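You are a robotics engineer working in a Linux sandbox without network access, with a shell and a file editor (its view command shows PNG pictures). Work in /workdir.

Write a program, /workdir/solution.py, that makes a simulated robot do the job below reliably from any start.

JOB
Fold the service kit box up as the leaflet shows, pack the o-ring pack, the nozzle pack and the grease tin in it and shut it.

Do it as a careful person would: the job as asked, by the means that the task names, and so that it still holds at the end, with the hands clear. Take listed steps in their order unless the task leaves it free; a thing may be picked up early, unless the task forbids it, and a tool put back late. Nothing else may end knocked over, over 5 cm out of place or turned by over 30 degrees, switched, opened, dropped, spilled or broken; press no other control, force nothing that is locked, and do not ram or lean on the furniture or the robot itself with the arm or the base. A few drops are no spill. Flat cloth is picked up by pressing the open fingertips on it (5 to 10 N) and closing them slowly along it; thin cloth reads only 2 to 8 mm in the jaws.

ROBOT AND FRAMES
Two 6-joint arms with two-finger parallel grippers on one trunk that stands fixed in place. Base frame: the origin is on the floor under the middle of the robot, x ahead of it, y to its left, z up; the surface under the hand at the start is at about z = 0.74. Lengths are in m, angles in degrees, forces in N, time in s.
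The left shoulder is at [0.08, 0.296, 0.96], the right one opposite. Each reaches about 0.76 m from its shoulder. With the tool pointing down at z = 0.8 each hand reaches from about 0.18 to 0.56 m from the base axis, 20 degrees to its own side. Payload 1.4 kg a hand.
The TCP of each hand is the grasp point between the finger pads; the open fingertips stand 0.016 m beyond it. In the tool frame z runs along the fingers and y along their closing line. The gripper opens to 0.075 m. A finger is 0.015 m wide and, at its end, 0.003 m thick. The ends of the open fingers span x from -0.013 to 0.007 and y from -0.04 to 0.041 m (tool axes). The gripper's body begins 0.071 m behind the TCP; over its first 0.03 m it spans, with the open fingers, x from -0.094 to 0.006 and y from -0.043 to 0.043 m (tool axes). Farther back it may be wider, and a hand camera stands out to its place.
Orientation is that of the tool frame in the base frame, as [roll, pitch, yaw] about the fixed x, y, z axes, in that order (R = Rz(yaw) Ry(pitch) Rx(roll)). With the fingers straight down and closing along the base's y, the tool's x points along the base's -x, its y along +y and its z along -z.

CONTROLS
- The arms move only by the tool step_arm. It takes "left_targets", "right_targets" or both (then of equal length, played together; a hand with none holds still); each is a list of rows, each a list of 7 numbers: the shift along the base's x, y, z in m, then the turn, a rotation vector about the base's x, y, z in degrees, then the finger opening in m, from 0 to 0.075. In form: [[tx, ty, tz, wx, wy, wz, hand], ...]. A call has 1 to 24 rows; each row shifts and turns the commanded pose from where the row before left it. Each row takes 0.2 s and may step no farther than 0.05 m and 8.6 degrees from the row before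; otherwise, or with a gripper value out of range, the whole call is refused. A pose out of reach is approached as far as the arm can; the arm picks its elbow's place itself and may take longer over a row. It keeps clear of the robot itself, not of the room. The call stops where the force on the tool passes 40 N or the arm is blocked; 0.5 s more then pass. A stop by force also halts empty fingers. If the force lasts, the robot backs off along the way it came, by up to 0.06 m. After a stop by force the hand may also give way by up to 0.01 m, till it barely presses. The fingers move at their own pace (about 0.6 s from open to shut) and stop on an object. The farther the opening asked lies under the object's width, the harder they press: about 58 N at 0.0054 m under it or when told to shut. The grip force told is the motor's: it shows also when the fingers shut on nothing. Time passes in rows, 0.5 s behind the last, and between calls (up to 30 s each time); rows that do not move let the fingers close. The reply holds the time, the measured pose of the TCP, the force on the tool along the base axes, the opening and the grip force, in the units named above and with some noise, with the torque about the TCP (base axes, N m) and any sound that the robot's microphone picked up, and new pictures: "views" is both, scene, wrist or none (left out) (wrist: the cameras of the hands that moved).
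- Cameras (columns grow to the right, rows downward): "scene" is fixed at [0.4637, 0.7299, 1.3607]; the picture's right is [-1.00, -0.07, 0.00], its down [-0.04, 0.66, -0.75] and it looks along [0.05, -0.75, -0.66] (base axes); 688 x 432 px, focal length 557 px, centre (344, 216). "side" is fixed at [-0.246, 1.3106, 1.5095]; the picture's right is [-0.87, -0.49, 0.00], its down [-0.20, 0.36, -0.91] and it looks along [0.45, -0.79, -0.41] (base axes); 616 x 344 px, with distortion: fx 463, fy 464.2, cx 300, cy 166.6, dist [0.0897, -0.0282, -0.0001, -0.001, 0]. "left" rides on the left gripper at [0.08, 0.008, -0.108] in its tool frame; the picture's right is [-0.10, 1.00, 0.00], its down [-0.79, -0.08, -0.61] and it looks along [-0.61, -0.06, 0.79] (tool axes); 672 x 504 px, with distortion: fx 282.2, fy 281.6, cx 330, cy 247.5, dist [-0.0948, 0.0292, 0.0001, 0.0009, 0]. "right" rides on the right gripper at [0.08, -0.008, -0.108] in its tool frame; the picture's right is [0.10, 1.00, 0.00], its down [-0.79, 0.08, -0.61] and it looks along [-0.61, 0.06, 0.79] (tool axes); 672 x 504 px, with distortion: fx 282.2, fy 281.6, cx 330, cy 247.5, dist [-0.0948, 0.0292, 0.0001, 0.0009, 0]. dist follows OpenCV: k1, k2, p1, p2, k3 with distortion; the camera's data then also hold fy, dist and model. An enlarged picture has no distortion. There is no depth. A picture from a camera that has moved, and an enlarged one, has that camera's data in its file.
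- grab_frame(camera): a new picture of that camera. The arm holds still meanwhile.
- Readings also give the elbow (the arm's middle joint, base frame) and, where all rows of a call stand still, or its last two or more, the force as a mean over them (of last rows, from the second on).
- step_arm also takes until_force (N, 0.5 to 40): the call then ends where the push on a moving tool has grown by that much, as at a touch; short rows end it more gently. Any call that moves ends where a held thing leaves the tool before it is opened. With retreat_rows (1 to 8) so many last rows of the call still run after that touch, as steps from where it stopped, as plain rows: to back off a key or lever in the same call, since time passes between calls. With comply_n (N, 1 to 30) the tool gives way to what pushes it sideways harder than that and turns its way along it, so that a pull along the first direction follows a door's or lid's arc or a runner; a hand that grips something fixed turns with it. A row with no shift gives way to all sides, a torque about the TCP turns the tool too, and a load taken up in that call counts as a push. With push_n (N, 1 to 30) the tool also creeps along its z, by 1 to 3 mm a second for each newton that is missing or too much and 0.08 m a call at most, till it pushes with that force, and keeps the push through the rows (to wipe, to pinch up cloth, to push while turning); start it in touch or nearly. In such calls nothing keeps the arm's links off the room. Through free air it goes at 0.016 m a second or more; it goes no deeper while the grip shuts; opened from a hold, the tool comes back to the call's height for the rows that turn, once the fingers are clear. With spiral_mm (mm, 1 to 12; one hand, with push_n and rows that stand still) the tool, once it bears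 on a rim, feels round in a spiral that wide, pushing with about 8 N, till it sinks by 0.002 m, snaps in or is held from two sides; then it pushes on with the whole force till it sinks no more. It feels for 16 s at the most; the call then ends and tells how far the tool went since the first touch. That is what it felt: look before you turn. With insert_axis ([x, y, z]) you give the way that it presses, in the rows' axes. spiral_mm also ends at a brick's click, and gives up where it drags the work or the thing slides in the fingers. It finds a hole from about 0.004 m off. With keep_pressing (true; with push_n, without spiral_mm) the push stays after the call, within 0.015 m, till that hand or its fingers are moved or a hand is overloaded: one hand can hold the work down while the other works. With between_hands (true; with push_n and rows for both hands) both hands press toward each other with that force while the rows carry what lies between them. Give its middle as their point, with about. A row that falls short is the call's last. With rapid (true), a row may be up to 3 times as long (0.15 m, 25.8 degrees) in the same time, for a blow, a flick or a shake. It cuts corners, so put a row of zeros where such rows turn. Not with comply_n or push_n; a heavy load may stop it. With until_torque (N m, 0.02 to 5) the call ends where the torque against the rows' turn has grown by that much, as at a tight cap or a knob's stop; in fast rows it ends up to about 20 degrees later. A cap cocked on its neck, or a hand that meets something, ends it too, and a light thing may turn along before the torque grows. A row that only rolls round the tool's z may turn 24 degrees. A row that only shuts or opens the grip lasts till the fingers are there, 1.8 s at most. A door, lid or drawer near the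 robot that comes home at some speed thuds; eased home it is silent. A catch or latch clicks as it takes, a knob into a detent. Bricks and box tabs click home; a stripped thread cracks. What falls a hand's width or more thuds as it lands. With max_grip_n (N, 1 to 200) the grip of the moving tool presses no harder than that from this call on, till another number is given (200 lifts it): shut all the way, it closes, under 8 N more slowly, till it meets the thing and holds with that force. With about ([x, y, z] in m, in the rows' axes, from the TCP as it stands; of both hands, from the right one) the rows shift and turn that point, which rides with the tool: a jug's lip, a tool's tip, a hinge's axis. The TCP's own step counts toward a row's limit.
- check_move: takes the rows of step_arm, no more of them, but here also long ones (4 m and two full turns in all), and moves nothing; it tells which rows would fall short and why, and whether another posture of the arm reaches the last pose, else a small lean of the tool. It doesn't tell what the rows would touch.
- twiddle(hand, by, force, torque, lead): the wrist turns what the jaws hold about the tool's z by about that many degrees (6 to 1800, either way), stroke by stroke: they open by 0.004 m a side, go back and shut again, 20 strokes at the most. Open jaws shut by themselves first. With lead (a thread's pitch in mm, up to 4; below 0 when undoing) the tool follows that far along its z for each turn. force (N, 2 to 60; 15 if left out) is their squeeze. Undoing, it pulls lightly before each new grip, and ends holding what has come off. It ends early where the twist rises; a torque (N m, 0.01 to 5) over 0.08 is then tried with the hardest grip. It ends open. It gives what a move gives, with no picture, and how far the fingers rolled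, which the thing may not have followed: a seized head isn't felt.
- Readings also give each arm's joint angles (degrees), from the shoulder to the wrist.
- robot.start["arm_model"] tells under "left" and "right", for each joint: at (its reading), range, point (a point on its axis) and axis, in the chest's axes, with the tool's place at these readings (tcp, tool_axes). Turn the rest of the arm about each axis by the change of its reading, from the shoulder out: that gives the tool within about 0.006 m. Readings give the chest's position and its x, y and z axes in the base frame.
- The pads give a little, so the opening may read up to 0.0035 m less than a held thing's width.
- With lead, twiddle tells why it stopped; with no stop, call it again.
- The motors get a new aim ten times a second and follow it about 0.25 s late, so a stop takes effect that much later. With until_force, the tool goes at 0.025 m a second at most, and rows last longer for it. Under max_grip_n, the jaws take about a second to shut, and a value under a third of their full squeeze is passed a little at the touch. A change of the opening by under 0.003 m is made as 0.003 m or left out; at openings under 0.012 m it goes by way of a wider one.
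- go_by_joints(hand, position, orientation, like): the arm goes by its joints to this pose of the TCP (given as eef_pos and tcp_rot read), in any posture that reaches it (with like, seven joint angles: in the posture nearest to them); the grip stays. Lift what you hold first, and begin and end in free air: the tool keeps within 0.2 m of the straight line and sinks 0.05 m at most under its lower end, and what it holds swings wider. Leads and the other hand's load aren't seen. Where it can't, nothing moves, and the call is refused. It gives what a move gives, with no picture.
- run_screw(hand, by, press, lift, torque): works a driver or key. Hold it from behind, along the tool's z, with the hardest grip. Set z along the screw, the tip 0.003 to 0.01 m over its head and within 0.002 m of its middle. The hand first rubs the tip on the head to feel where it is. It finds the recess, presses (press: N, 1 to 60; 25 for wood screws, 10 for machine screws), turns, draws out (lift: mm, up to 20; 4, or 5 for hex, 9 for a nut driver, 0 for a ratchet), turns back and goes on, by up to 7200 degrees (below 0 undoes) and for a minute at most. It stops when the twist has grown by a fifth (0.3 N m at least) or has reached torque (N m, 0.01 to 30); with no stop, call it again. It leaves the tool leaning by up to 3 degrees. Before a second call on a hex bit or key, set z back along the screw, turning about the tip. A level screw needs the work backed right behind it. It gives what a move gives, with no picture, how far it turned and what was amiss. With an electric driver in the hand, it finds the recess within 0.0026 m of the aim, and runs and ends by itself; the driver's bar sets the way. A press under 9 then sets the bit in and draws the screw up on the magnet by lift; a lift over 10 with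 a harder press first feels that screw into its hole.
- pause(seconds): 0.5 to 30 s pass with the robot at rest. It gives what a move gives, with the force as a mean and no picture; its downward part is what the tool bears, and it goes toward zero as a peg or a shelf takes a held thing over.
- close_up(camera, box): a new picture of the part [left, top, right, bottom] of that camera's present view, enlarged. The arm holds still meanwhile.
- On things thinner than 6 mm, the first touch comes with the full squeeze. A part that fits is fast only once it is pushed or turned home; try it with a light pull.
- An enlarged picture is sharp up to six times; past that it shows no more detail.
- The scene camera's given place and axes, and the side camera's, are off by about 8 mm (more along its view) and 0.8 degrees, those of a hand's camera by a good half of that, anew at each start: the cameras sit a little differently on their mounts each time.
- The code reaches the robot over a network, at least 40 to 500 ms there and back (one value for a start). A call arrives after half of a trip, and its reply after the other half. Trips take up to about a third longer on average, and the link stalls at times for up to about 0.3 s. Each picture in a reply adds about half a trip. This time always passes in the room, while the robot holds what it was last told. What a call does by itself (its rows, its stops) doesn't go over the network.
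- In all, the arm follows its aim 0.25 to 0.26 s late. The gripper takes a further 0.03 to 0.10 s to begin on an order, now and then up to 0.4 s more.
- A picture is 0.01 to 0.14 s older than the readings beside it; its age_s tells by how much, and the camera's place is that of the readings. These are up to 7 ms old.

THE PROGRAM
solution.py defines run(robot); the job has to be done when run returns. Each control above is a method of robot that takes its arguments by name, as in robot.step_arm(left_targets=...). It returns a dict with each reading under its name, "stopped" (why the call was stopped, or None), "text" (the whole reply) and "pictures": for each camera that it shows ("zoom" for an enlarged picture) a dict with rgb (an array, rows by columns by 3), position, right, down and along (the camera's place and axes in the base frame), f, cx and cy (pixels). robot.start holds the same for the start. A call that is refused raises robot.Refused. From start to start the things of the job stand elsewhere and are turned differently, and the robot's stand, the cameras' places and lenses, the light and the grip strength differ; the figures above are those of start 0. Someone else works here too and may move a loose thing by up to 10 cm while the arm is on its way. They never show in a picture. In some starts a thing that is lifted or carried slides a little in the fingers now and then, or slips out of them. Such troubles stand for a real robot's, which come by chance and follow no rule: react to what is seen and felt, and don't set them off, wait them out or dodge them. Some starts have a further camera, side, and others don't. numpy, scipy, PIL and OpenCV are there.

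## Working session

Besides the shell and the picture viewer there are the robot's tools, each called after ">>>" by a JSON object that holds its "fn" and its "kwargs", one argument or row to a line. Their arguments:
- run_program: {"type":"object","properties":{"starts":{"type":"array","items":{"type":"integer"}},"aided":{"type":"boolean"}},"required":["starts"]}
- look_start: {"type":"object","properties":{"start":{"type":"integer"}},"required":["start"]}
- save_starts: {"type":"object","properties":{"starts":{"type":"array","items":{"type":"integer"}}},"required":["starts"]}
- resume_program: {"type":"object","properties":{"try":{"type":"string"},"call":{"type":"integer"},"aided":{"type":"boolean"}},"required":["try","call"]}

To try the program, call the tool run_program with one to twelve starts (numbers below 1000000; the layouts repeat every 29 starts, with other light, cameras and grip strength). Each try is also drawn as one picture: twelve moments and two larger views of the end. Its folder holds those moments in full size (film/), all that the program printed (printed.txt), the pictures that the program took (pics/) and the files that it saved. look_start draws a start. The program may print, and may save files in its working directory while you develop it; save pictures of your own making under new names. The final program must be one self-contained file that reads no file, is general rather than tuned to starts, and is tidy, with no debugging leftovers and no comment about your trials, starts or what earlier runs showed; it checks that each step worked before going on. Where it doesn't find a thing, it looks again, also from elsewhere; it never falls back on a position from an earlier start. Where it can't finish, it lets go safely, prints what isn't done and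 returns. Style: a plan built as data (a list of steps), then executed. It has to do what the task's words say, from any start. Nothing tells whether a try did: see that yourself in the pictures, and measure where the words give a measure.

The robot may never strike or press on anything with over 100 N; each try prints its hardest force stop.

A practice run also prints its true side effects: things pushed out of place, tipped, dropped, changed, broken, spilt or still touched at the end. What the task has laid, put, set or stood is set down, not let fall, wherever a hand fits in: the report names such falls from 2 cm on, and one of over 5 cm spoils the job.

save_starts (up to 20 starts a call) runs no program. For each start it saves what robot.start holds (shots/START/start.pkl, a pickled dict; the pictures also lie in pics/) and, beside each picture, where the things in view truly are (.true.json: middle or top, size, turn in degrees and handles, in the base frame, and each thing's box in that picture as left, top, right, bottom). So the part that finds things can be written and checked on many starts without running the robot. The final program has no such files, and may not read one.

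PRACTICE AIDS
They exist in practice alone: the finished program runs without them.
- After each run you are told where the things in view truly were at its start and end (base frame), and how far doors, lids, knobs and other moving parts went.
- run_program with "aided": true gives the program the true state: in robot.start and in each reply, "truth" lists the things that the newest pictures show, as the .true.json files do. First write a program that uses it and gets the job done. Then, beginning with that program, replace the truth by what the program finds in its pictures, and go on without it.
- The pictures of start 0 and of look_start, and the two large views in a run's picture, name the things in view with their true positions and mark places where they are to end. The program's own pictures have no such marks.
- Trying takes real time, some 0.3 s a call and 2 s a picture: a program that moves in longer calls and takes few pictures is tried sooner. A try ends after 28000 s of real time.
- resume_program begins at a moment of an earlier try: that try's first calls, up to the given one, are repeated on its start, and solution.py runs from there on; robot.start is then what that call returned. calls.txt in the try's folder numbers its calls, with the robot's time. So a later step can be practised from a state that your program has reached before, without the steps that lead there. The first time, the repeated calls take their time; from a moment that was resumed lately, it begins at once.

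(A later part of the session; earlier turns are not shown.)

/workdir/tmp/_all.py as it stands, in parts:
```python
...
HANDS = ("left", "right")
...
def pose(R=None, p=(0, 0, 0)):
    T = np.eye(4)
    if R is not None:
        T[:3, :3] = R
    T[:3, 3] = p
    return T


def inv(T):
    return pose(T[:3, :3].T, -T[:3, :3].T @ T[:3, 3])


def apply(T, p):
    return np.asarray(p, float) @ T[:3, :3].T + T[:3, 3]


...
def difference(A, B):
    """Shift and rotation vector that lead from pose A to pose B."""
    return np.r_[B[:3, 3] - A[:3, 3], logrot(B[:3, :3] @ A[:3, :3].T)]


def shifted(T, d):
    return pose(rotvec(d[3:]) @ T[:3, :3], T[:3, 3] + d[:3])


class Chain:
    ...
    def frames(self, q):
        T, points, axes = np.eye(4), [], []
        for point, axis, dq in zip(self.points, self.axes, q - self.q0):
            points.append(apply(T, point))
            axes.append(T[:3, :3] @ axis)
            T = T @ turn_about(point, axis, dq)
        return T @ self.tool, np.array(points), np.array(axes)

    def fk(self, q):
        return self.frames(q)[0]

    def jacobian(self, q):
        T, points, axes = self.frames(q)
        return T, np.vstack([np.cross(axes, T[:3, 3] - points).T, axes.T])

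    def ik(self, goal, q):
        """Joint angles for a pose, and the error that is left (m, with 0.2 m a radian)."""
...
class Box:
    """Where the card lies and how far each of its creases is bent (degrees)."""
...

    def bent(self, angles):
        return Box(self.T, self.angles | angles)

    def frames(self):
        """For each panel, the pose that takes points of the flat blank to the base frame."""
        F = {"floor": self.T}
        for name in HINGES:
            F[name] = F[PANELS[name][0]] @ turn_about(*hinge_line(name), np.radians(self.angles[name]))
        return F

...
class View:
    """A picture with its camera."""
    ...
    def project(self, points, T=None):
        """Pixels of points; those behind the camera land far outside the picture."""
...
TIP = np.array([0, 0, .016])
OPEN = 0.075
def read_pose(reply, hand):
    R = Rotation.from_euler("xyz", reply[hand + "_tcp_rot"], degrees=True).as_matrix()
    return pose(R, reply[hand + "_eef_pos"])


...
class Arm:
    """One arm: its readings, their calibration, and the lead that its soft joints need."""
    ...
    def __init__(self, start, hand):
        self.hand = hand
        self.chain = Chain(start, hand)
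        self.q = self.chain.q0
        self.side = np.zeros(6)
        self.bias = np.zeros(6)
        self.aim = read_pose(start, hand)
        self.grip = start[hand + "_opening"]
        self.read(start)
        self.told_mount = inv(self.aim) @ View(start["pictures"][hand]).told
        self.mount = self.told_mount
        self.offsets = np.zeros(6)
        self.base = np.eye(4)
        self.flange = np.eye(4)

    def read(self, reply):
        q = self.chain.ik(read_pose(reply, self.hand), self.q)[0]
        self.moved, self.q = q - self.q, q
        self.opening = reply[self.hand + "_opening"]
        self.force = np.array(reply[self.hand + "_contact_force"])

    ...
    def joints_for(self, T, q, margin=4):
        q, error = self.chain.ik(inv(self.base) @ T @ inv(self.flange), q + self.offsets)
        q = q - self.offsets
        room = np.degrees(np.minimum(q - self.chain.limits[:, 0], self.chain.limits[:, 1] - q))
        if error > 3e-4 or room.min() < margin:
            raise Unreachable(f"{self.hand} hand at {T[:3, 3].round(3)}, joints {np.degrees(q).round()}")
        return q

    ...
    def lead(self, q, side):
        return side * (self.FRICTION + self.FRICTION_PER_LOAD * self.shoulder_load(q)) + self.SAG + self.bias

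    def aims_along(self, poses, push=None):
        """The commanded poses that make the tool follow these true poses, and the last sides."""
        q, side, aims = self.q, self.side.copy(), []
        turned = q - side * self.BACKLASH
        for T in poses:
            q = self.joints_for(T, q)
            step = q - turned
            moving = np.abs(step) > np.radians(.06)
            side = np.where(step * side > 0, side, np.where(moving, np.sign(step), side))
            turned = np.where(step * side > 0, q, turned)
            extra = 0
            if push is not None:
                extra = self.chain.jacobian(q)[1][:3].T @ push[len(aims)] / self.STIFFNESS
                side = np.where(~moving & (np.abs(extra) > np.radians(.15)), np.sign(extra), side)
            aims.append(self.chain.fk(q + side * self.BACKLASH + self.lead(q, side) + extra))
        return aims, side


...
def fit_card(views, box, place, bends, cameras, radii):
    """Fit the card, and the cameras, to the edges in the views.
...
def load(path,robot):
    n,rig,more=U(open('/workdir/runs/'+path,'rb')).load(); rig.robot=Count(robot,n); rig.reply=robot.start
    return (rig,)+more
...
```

View /workdir/tmp/a.png

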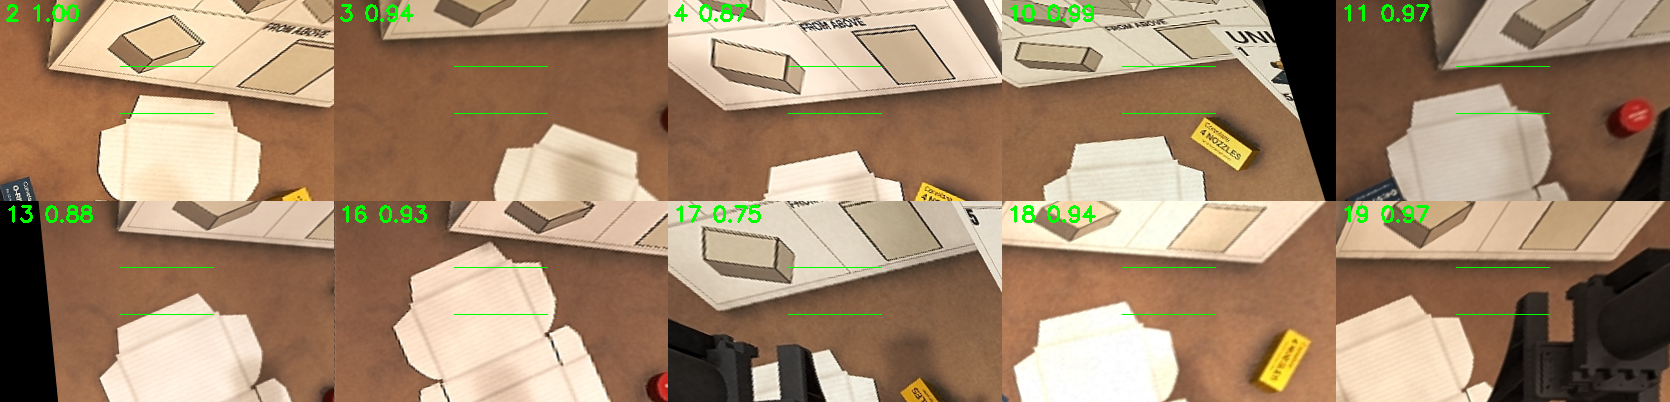

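View /workdir/tmp/b.png

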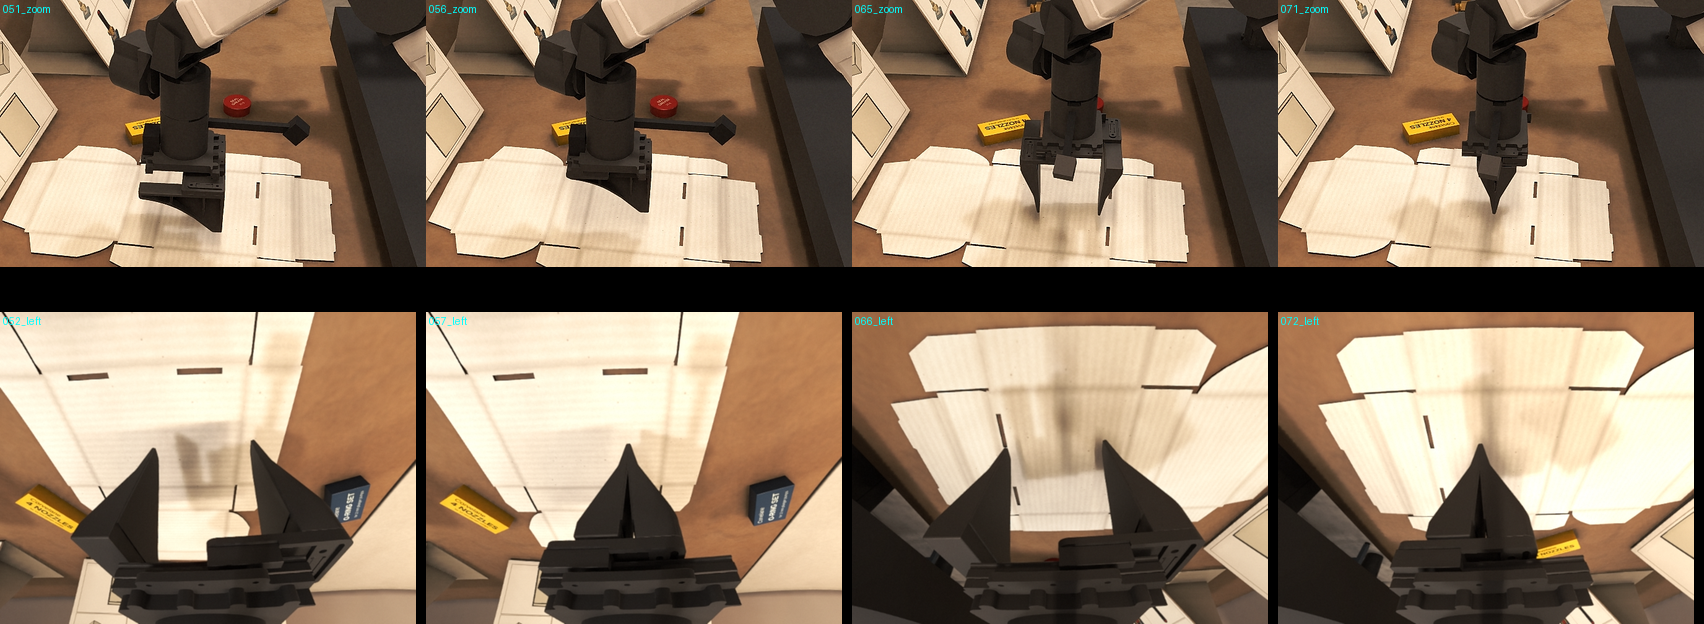

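```bash
cd /workdir; python3 - <<'E'
s=open('src/motion.py').read()
i=s.index("    def aims_along(")
s=s[:i]+'''    def aims_along(self, ways):
        """The commanded poses that make the tool follow these waypoints, and the last sides."""
        q, side, aims = self.q, self.side.copy(), []
        turned = q - side * self.BACKLASH
        for way in ways:
            q = self.joints_for(way.T, q)
            step = q - turned
            moving = np.abs(step) > np.radians(.06)
            side = np.where(step * side > 0, side, np.where(moving, np.sign(step), side))
            turned = np.where(step * side > 0, q, turned)
            extra = self.chain.jacobian(q)[1][:3].T @ way.push / self.STIFFNESS
            side = np.where(~moving & (np.abs(extra) > np.radians(.15)), np.sign(extra), side)
            aims.append(self.chain.fk(q + side * self.BACKLASH + self.lead(q, side) + extra))
        return aims, side


class Way:
    """A waypoint: true pose of the tool, finger opening, and the push that it is to give."""

    def __init__(self, T, opening=None, push=(0, 0, 0)):
        self.T, self.opening, self.push = T, opening, np.array(push, float)

    def moved(self, shift, push=(0, 0, 0)):
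        return Way(pose(self.T[:3, :3], self.T[:3, 3] + shift), self.opening, push)

    def steps_to(self, other, speed):
        """Waypoints a row apart up to the other, the fingertips going straight."""
        tip = pose(None, TIP)
        d = difference(self.T @ tip, other.T @ tip)
        turn = np.linalg.norm(d[3:])
        opening = self.opening if other.opening is None else other.opening
        n = int(max(max(np.linalg.norm(d[:3]), .1 * turn) / (speed * .2), turn / .11,
                    np.linalg.norm(other.push - self.push) / 4)) + 1
        return [Way(shifted(self.T @ tip, d * t) @ inv(tip), self.opening + t * (opening - self.opening),
                    self.push + t * (other.push - self.push)) for t in np.arange(1, n + 1) / n]


class Rig:
    """Both arms and the calls to the robot."""

    def __init__(self, robot):
        self.robot = robot
        self.reply = robot.start
        self.arms = {hand: Arm(robot.start, hand) for hand in HANDS}
        self.fixed = {name: View(p) for name, p in robot.start["pictures"].items() if name not in HANDS}

    def take(self, reply):
        self.reply = reply
        for arm in self.arms.values():
            arm.read(reply)
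        return reply

    def rows_for(self, arm, ways, speed):
        dense = [Way(arm.T, arm.grip, arm.push)]
        for way in ways:
            dense += dense[-1].steps_to(way, speed)
        aims, side = arm.aims_along(dense[1:])
        rows, last = [], arm.aim
        for aim, way in zip(aims, dense[1:]):
            d = difference(last, aim)
            n = int(max(np.linalg.norm(d[:3]) / .048, np.degrees(np.linalg.norm(d[3:])) / 8.4)) + 1
            rows += [[*map(float, d[:3] / n), *map(float, np.degrees(d[3:] / n)), float(np.clip(way.opening, 0, OPEN))]] * n
            last = aim
        return rows, (last, side, rows[-1][6], dense[-1].push)

    def move(self, paths, speed=.1, **options):
        """Take hands through lists of waypoints, together. Tells whether they got through."""
        plans = {hand: self.rows_for(self.arms[hand], ways, speed) for hand, ways in paths.items()}
        count = max(len(rows) for rows, _ in plans.values())
        count += 2 if count > 3 else 1
        rows = {hand + "_targets": rows + [[0] * 6 + rows[-1][6:]] * (count - len(rows)) for hand, (rows, _) in plans.items()}
        for k in range(0, count, 24):
            reply = self.take(self.robot.step_arm(**{name: part[k:k + 24] for name, part in rows.items()}, **options))
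            if reply["stopped"]:
                for hand in paths:
                    arm = self.arms[hand]
                    arm.aim, arm.side, arm.push = read_pose(reply, hand), np.zeros(6), np.zeros(3)
                return False
        for hand, (_, end) in plans.items():
            arm = self.arms[hand]
            arm.aim, arm.side, arm.grip, arm.push = end
        return True

    def go(self, hand, *ways, speed=.1, **options):
        return self.move({hand: ways}, speed, **options)

    def reach(self, hand, *ways, speed=.1, within=.0012):
        """Go through free air and correct what the joints' friction leaves at the end."""
        self.go(hand, *ways, speed=speed)
        for _ in range(4):
            if np.linalg.norm(apply(self.arms[hand].T, TIP) - apply(ways[-1].T, TIP)) < within:
                break
            self.go(hand, ways[-1])

    def grip(self, hand, opening, **options):
        self.arms[hand].grip = opening
        return self.take(self.robot.step_arm(**{hand + "_targets": [[0] * 6 + [float(opening)]] * 2}, **options))
'''
s=s.replace("        self.bias = np.zeros(6)\n","        self.push = np.zeros(3)\n").replace(" + self.SAG + self.bias"," + self.SAG")
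s=s.replace("        q = self.chain.ik(read_pose(reply, self.hand), self.q)[0]\n        self.moved, self.q = q - self.q, q\n","        self.q = self.chain.ik(read_pose(reply, self.hand), self.q)[0]\n")
open('src/motion.py','w').write(s)
s=open('src/card.py').read()
s=s.replace('''    def bent(self, angles):
        return Box(self.T, self.angles | angles)
''','''    def bent(self, angles, still="floor"):
        """The card with other angles, one panel staying where it is."""
        box = Box(self.T, self.angles | angles)
        if still != "floor":
            box.T = self.frames()[still] @ inv(box.frames()[still]) @ box.T
        return box
''')
open('src/card.py','w').write(s)
E
cat > src/body.py <<'E'


# ---------------------------------------------------------------- the shape of the arms

def block(x, y, z):
    return np.array(np.meshgrid(x, y, z)).reshape(3, -1).T / 1000


def ball(centre, radius):
    d = np.array([v for v in block(*[(-1, 0, 1)] * 3) if v.any()])
    return centre + radius * d / np.linalg.norm(d, axis=1, keepdims=True)


FINGER_SECTIONS = [(16, -4.3, 2.2), (0, -15, 4.5), (-15, -29, 8), (-31, -48, 15), (-50, -80, 22)]


def hand_parts(opening):
    """Convex pieces of a hand in its tool frame, each as its corners."""
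    parts = [block((-94, 7), (-50, 50), (-71, -101)), block((-75, -13), (-31, 31), (-101, -190)),
             block((-14, 90), (-16, 16), (-112, -128)), block((76, 108), (-24, 24), (-108, -138))]
    for s in (1, -1):
        y = s * opening * 500
        sections = [block((x, 7), (y, y + s * thick), z) for z, x, thick in FINGER_SECTIONS]
        parts += [np.vstack(pair) for pair in zip(sections, sections[1:])]
        parts.append(block((-94, 8), (y - s * 3, y + s * 23), (-50, -71)))
    return parts


def arm_parts(arm):
    """Convex pieces of a whole arm in the base frame."""
    _, P, A = arm.chain.frames(arm.q + arm.offsets)
    P = apply(arm.base, P)
    links = [(P[1], .05, P[2], .055), (P[2], .055, P[3], .045), (P[3], .048, P[4], .042), (P[4], .042, P[5], .036)]
    return [apply(arm.T, part) for part in hand_parts(arm.opening)] + [
        np.vstack([ball(a, r), ball(b, t)]) for a, r, b, t in links]


def silhouette(view, parts, margin):
    """Mask of the pixels that convex pieces cover."""
    mask = np.zeros(view.rgb.shape[:2], np.uint8)
    for part in parts:
        a, b = np.triu_indices(len(part), 1)
        if apply(inv(view.T), part)[:, 2].min() < .05:
            part = np.vstack([part[a] + t * (part[b] - part[a]) for t in np.linspace(0, 1, 9)])
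        p = apply(inv(view.T), part)
        ahead = (p[:, 2] > .01) & (np.hypot(p[:, 0], p[:, 1]) < 2.5 * p[:, 2])
        if ahead.sum() > 2:
            cv2.fillConvexPoly(mask, cv2.convexHull(view.project(part[ahead]).round().astype(np.int32)), 1)
    return cv2.dilate(mask, np.ones((2 * margin + 1,) * 2, np.uint8))
E
cat > build.sh <<'E'
#!/bin/bash
cd /workdir; cat src/kin.py src/card.py src/vision.py src/motion.py src/body.py src/track.py $(ls src/find.py src/work.py src/task.py 2>/dev/null) "$@" > solution.py; python3 -m py_compile solution.py
E
cat > tmp/lib.py <<'E'
import sys,os,glob,json
_src=''.join(open('/workdir/'+f).read() for f in ['src/kin.py','src/card.py','src/vision.py','src/motion.py','src/body.py','src/track.py']+[f for f in ['src/find.py','src/work.py','src/task.py'] if os.path.exists('/workdir/'+f)]+['exp/dev.py'])
open('/workdir/tmp/_all.py','w').write(_src)
sys.path.insert(0,'/workdir/tmp')
from _all import *
E
cd tmp; cat > t3.py <<'E'
from lib import *
log,BT,mount=pickle.load(open('../runs/019_start2/log.pkl','rb'))
class Fake: start=None
rig,box=load('010_start2/ck_cal.pkl',Fake)
L=rig.arms['left']
v=View(log[0][1]); fit_card([v],box,np.zeros(6),{},[[.015]*3+[.02]*3],[.03,.02,.012,.006,.003,.002]); corr=v.T@inv(v.told)
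ims=[[],[]]
for k,(tag,p,q,T,op) in enumerate(log[1:]):
    L.q=q; L.opening=op; w=View(p); w.T=corr@w.told if k%2==0 else L.camera
    parts=arm_parts(L)
    if k%2: parts=parts[:2]+parts[4:14]
    m=silhouette(w,parts,0); im=w.rgb[...,::-1].copy(); im=np.uint8(255*(im/255)**.6)
    cv2.drawContours(im,cv2.findContours(m,cv2.RETR_LIST,cv2.CHAIN_APPROX_NONE)[0],-1,(0,255,0),1)
    ims[k%2].append(cv2.resize(im,(430,int(430*im.shape[0]/im.shape[1])),interpolation=cv2.INTER_AREA))
cv2.imwrite('a.png',np.vstack([np.hstack(i) for i in ims]))
E
python3 t3.py
```

```text
Traceback (most recent call last):
  File "/workdir/tmp/t3.py", line 4, in <module>
    rig,box=load('010_start2/ck_cal.pkl',Fake)
            ~~~~^^^^^^^^^^^^^^^^^^^^^^^^^^^^^^
  File "/workdir/tmp/_all.py", line 712, in load
    n,rig,more=U(open('/workdir/runs/'+path,'rb')).load(); rig.robot=Count(robot,n); rig.reply=robot.start
                                                                     ~~~~~^^^^^^^^^
  File "/workdir/tmp/_all.py", line 695, in __init__
    def __init__(s,robot,n=0): s.robot=robot; s.n=n; s.start=robot.start; s.Refused=robot.Refused
                                                                                    ^^^^^^^^^^^^^
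AttributeError: type object 'Fake' has no attribute 'Refused'
```

View /workdir/tmp/a.png

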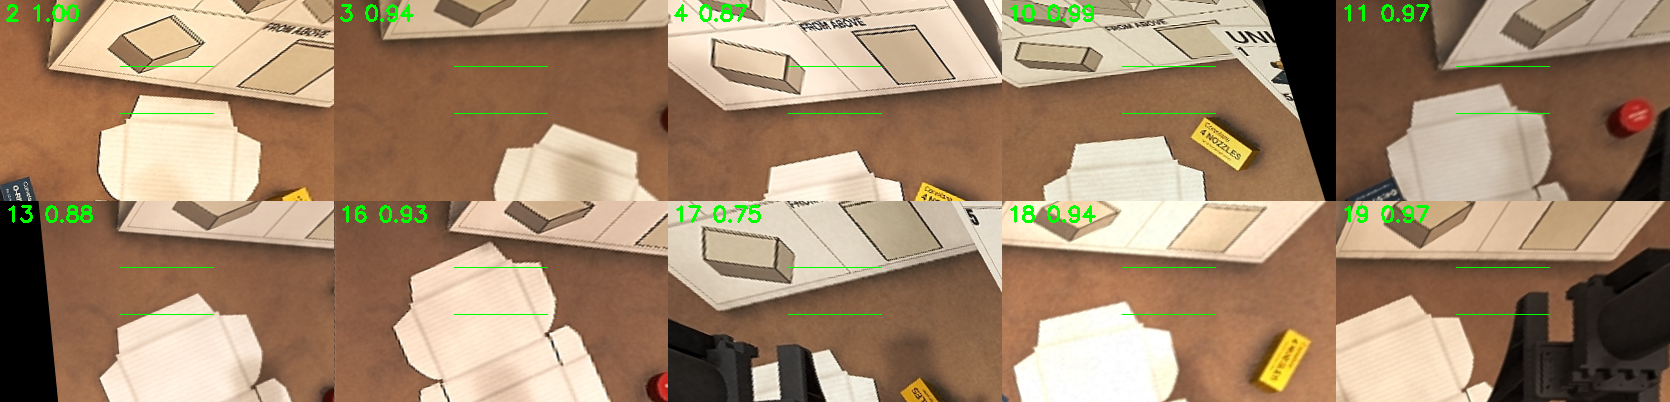

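```bash
cd /workdir; ls; ls src exp tmp runs; cat build.sh; wc -l src/*.py exp/dev.py
```

```text
__pycache__
build.sh
exp
pics
runs
shots
solution.py
src
start0
tmp
exp:
dev.py
e1.py
e10.py
e11.py
e12.py
e13.py
e2.py
e3.py
e4.py
e5.py
e6.py
e7.py
e8.py
e9.py

runs:
002_start0
003_start0
004_start0
005_start0
005_start2
006_start2
006_start7
007_start0
008_start0
009_start2
010_start2
011_start2
012_start2
013_start2
014_start2
015_start2
016_start2
017_start2
018_start2
019_start2

src:
body.py
card.py
kin.py
motion.py
track.py
vision.py

tmp:
_all.py
a.png
an1.py
an2.py
an3.py
b.png
ba.pkl
ba.py
ba2.pkl
ba2.py
cal.py
env.py
fr.py
geom.py
lay.py
lay2.py
lib.py
mont.py
plot.py
rect.png
rect.py
survey.png
survey.py
t1.py
t2.py
t3.py
#!/bin/bash
cd /workdir; cat src/kin.py src/card.py src/vision.py src/motion.py src/body.py src/track.py $(ls src/find.py src/work.py src/task.py 2>/dev/null) "$@" > solution.py; python3 -m py_compile solution.py
   49 src/body.py
   77 src/card.py
  108 src/kin.py
  171 src/motion.py
  212 src/track.py
   46 src/vision.py
  112 exp/dev.py
  775 total
```

```bash
cd /workdir; cat src/kin.py src/card.py src/motion.py
```

```text
import numpy as np
import cv2
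from scipy.ndimage import map_coordinates
from scipy.optimize import least_squares
from scipy.spatial.transform import Rotation

HANDS = ("left", "right")


def rotvec(v):
    return cv2.Rodrigues(np.asarray(v, float))[0]


def logrot(R):
    return Rotation.from_matrix(R).as_rotvec()


def rx(deg):
    return rotvec([np.radians(deg), 0, 0])


def ry(deg):
    return rotvec([0, np.radians(deg), 0])


def rz(deg):
    return rotvec([0, 0, np.radians(deg)])


def pose(R=None, p=(0, 0, 0)):
    T = np.eye(4)
    if R is not None:
        T[:3, :3] = R
    T[:3, 3] = p
    return T


def inv(T):
    return pose(T[:3, :3].T, -T[:3, :3].T @ T[:3, 3])


def apply(T, p):
    return np.asarray(p, float) @ T[:3, :3].T + T[:3, 3]


def turn_about(point, axis, rad):
    R = rotvec(np.asarray(axis, float) * rad)
    return pose(R, point - R @ point)


def unit(v):
    v = np.asarray(v, float)
    return v / np.linalg.norm(v)


def difference(A, B):
    """Shift and rotation vector that lead from pose A to pose B."""
    return np.r_[B[:3, 3] - A[:3, 3], logrot(B[:3, :3] @ A[:3, :3].T)]


def shifted(T, d):
    return pose(rotvec(d[3:]) @ T[:3, :3], T[:3, 3] + d[:3])


class Chain:
    """Kinematics of one arm, from the model that the robot reports."""

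    REAL = [0, 1, 3, 4, 5, 6]

    def __init__(self, start, hand):
        m = start["arm_model"][hand]
        chest = pose(np.array(start["chest axes"]).T, start["chest position"])
        self.q0 = np.radians(np.array(m["at"])[self.REAL])
        self.limits = np.radians(np.array(m["range"])[self.REAL])
        self.points = apply(chest, np.array(m["point"])[self.REAL])
        self.axes = np.array([unit(chest[:3, :3] @ m["axis"][i]) for i in self.REAL])
        tool = Rotation.from_matrix(np.array(m["tool_axes"]).T).as_matrix()
        self.tool = chest @ pose(tool, m["tcp"])

    def frames(self, q):
        T, points, axes = np.eye(4), [], []
        for point, axis, dq in zip(self.points, self.axes, q - self.q0):
            points.append(apply(T, point))
            axes.append(T[:3, :3] @ axis)
            T = T @ turn_about(point, axis, dq)
        return T @ self.tool, np.array(points), np.array(axes)

    def fk(self, q):
        return self.frames(q)[0]

    def jacobian(self, q):
        T, points, axes = self.frames(q)
        return T, np.vstack([np.cross(axes, T[:3, 3] - points).T, axes.T])

    def ik(self, goal, q):
        """Joint angles for a pose, and the error that is left (m, with 0.2 m a radian)."""
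        weight = np.array([1, 1, 1, .2, .2, .2])
        q = np.array(q, float)
        for _ in range(60):
            T, J = self.jacobian(q)
            e = difference(T, goal) * weight
            if np.linalg.norm(e) < 1e-5:
                break
            J = J * weight[:, None]
            dq = np.linalg.solve(J.T @ J + 1e-5 * np.eye(6), J.T @ e)
            dq *= min(1, .3 / max(np.abs(dq).max(), 1e-9))
            q = np.clip(q + dq, self.limits[:, 0], self.limits[:, 1])
        return q, float(np.linalg.norm(e))


# ---------------------------------------------------------------- the card
# Box frame: origin on the table under the middle of the floor, x from the front wall to the
# lid, y to the left, z up. Outlines are those of the flat blank, in mm.

TABLE = 0.74
CARD = 0.003


def mirrored(points):
    return [(x, -y) for x, y in points[::-1]]


def both_halves(points):
    return points + mirrored(points)


def card_panels():
    """name: (parent, a point of the hinge, hinge axis, outline clockwise from above)."""
    panels = {
        "floor": (None, None, None, both_halves([(-69.1, 86.5), (69.1, 86.5)])),
        "front wall": ("floor", (-69.1, 0), (0, 1), both_halves([(-114.8, 87.9), (-69.1, 87.9)])),
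        "wall top": ("front wall", (-114, 0), (0, 1), both_halves([(-120.9, 83.9), (-114, 83.9)])),
        "inner wall": ("wall top", (-120.9, 0), (0, 1), both_halves(
            [(-163.8, 31.3), (-166.8, 32.8), (-166.8, 63.7), (-163.8, 65.2), (-163.8, 80.9), (-120.9, 83.9)])),
        "back wall": ("floor", (69.1, 0), (0, -1), both_halves([(69.1, 86.7), (114.9, 86.7)])),
        "lid": ("back wall", (114, 0), (0, -1), both_halves([(114, 83), (243.6, 83)])),
        "tuck": ("lid", (242.6, 0), (0, -1), both_halves([(242.6, 77.9), (280.4, 65.8)])),
    }
    for hand, s in zip(HANDS, (1, -1)):
        for name, parent, point, axis, outline in (
                ("side", "floor", (0, 86.5), (s, 0), [(-66.3, 86.5), (-66.3, 131.8), (66.3, 131.8), (66.3, 86.5)]),
                ("front ear", hand + " side", (-65.7, 110), (0, 1),
                 [(-65.7, 89.8), (-124.3, 89.8), (-124.3, 119.7), (-104.1, 129.8), (-65.7, 129.8)]),
                ("back ear", hand + " side", (65.7, 110), (0, -1),
                 [(65.7, 129.8), (98.7, 129.9), (119.1, 119.8), (119.1, 89.8), (65.7, 89.8)]),
                ("wing", "lid", (178, 82), (s, 0),
                 [(121, 82), (122.4, 89.8), (129.8, 99.9), (144.2, 110.4), (161.7, 119.4), (222.5, 119.4), (237, 82)])):
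            panels[f"{hand} {name}"] = (parent, (point[0], s * point[1]), axis, outline if s > 0 else mirrored(outline))
    return panels


PANELS = card_panels()
HINGES = [name for name in PANELS if name != "floor"]
SLOT = [(-60, 29.4), (-60, 65.2), (-64.5, 65.2), (-64.5, 29.4)]


def hinge_line(name):
    _, point, axis, _ = PANELS[name]
    return np.array([point[0] / 1000, point[1] / 1000, CARD / 2]), np.array([axis[0], axis[1], 0.])


class Box:
    """Where the card lies and how far each of its creases is bent (degrees)."""

    def __init__(self, T, angles=None):
        self.T = T
        self.angles = dict.fromkeys(HINGES, 0.) | (angles or {})

    def bent(self, angles, still="floor"):
        """The card with other angles, one panel staying where it is."""
        box = Box(self.T, self.angles | angles)
        if still != "floor":
            box.T = self.frames()[still] @ inv(box.frames()[still]) @ box.T
        return box

    def frames(self):
        """For each panel, the pose that takes points of the flat blank to the base frame."""
        F = {"floor": self.T}
        for name in HINGES:
            F[name] = F[PANELS[name][0]] @ turn_about(*hinge_line(name), np.radians(self.angles[name]))
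        return F

    def at(self, x, y, z, panel="floor"):
        """A point given in mm on the flat blank, carried along by a panel."""
        return apply(self.T if panel == "floor" else self.frames()[panel], np.array([x, y, z]) / 1000)


# ---------------------------------------------------------------- moving the arms

DOWN = np.diag([-1., 1., -1.])
TIP = np.array([0, 0, .016])
OPEN = 0.075


def read_pose(reply, hand):
    R = Rotation.from_euler("xyz", reply[hand + "_tcp_rot"], degrees=True).as_matrix()
    return pose(R, reply[hand + "_eef_pos"])


class Unreachable(Exception):
    pass


class Arm:
    """One arm: its readings, their calibration, and the lead that its soft joints need."""

    FRICTION = np.radians([.43, .45, 1., 1.05, 1.1, .95])
    FRICTION_PER_LOAD = np.radians([0, .16, 0, 0, 0, 0])
    SAG = np.radians([0, -.25, -.15, 0, 0, 0])
    STIFFNESS = np.array([80., 80, 80, 10, 10, 10])
    BACKLASH = np.radians([.13, .1, .04, .06, .07, .08])

    def __init__(self, start, hand):
        self.hand = hand
        self.chain = Chain(start, hand)
        self.q = self.chain.q0
        self.side = np.zeros(6)
        self.push = np.zeros(3)
        self.aim = read_pose(start, hand)
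        self.grip = start[hand + "_opening"]
        self.read(start)
        self.told_mount = inv(self.aim) @ View(start["pictures"][hand]).told
        self.mount = self.told_mount
        self.offsets = np.zeros(6)
        self.base = np.eye(4)
        self.flange = np.eye(4)

    def read(self, reply):
        self.q = self.chain.ik(read_pose(reply, self.hand), self.q)[0]
        self.opening = reply[self.hand + "_opening"]
        self.force = np.array(reply[self.hand + "_contact_force"])

    def true_pose(self, q, side=0):
        return self.base @ self.chain.fk(q + self.offsets - side * self.BACKLASH) @ self.flange

    @property
    def T(self):
        return self.true_pose(self.q, self.side)

    @property
    def camera(self):
        return self.T @ self.mount

    def joints_for(self, T, q, margin=4):
        q, error = self.chain.ik(inv(self.base) @ T @ inv(self.flange), q + self.offsets)
        q = q - self.offsets
        room = np.degrees(np.minimum(q - self.chain.limits[:, 0], self.chain.limits[:, 1] - q))
        if error > 3e-4 or room.min() < margin:
            raise Unreachable(f"{self.hand} hand at {T[:3, 3].round(3)}, joints {np.degrees(q).round()}")
        return q

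    def shoulder_load(self, q):
        T, P, A = self.chain.frames(q)
        masses = zip((1, .9, .6, .6), ((P[1] + P[2]) / 2, (P[2] + P[3]) / 2, (P[4] + P[5]) / 2, apply(T, [-.044, 0, -.1])))
        return abs(sum(np.cross(p - P[1], [0, 0, -9.8 * m]) @ A[1] for m, p in masses))

    def lead(self, q, side):
        return side * (self.FRICTION + self.FRICTION_PER_LOAD * self.shoulder_load(q)) + self.SAG

    def aims_along(self, ways):
        """The commanded poses that make the tool follow these waypoints, and the last sides."""
        q, side, aims = self.q, self.side.copy(), []
        turned = q - side * self.BACKLASH
        for way in ways:
            q = self.joints_for(way.T, q)
            step = q - turned
            moving = np.abs(step) > np.radians(.06)
            side = np.where(step * side > 0, side, np.where(moving, np.sign(step), side))
            turned = np.where(step * side > 0, q, turned)
            extra = self.chain.jacobian(q)[1][:3].T @ way.push / self.STIFFNESS
            side = np.where(~moving & (np.abs(extra) > np.radians(.15)), np.sign(extra), side)
            aims.append(self.chain.fk(q + side * self.BACKLASH + self.lead(q, side) + extra))
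        return aims, side


class Way:
    """A waypoint: true pose of the tool, finger opening, and the push that it is to give."""

    def __init__(self, T, opening=None, push=(0, 0, 0)):
        self.T, self.opening, self.push = T, opening, np.array(push, float)

    def moved(self, shift, push=(0, 0, 0)):
        return Way(pose(self.T[:3, :3], self.T[:3, 3] + shift), self.opening, push)

    def steps_to(self, other, speed):
        """Waypoints a row apart up to the other, the fingertips going straight."""
        tip = pose(None, TIP)
        d = difference(self.T @ tip, other.T @ tip)
        turn = np.linalg.norm(d[3:])
        opening = self.opening if other.opening is None else other.opening
        n = int(max(max(np.linalg.norm(d[:3]), .1 * turn) / (speed * .2), turn / .11,
                    np.linalg.norm(other.push - self.push) / 4)) + 1
        return [Way(shifted(self.T @ tip, d * t) @ inv(tip), self.opening + t * (opening - self.opening),
                    self.push + t * (other.push - self.push)) for t in np.arange(1, n + 1) / n]


class Rig:
    """Both arms and the calls to the robot."""

    def __init__(self, robot):
        self.robot = robot
        self.reply = robot.start
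        self.arms = {hand: Arm(robot.start, hand) for hand in HANDS}
        self.fixed = {name: View(p) for name, p in robot.start["pictures"].items() if name not in HANDS}

    def take(self, reply):
        self.reply = reply
        for arm in self.arms.values():
            arm.read(reply)
        return reply

    def rows_for(self, arm, ways, speed):
        dense = [Way(arm.T, arm.grip, arm.push)]
        for way in ways:
            dense += dense[-1].steps_to(way, speed)
        aims, side = arm.aims_along(dense[1:])
        rows, last = [], arm.aim
        for aim, way in zip(aims, dense[1:]):
            d = difference(last, aim)
            n = int(max(np.linalg.norm(d[:3]) / .048, np.degrees(np.linalg.norm(d[3:])) / 8.4)) + 1
            rows += [[*map(float, d[:3] / n), *map(float, np.degrees(d[3:] / n)), float(np.clip(way.opening, 0, OPEN))]] * n
            last = aim
        return rows, (last, side, rows[-1][6], dense[-1].push)

    def move(self, paths, speed=.1, **options):
        """Take hands through lists of waypoints, together. Tells whether they got through."""
        plans = {hand: self.rows_for(self.arms[hand], ways, speed) for hand, ways in paths.items()}
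        count = max(len(rows) for rows, _ in plans.values())
        count += 2 if count > 3 else 1
        rows = {hand + "_targets": rows + [[0] * 6 + rows[-1][6:]] * (count - len(rows)) for hand, (rows, _) in plans.items()}
        for k in range(0, count, 24):
            reply = self.take(self.robot.step_arm(**{name: part[k:k + 24] for name, part in rows.items()}, **options))
            if reply["stopped"]:
                for hand in paths:
                    arm = self.arms[hand]
                    arm.aim, arm.side, arm.push = read_pose(reply, hand), np.zeros(6), np.zeros(3)
                return False
        for hand, (_, end) in plans.items():
            arm = self.arms[hand]
            arm.aim, arm.side, arm.grip, arm.push = end
        return True

    def go(self, hand, *ways, speed=.1, **options):
        return self.move({hand: ways}, speed, **options)

    def reach(self, hand, *ways, speed=.1, within=.0012):
        """Go through free air and correct what the joints' friction leaves at the end."""
        self.go(hand, *ways, speed=speed)
        for _ in range(4):
            if np.linalg.norm(apply(self.arms[hand].T, TIP) - apply(ways[-1].T, TIP)) < within:
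                break
            self.go(hand, ways[-1])

    def grip(self, hand, opening, **options):
        self.arms[hand].grip = opening
        return self.take(self.robot.step_arm(**{hand + "_targets": [[0] * 6 + [float(opening)]] * 2}, **options))
```

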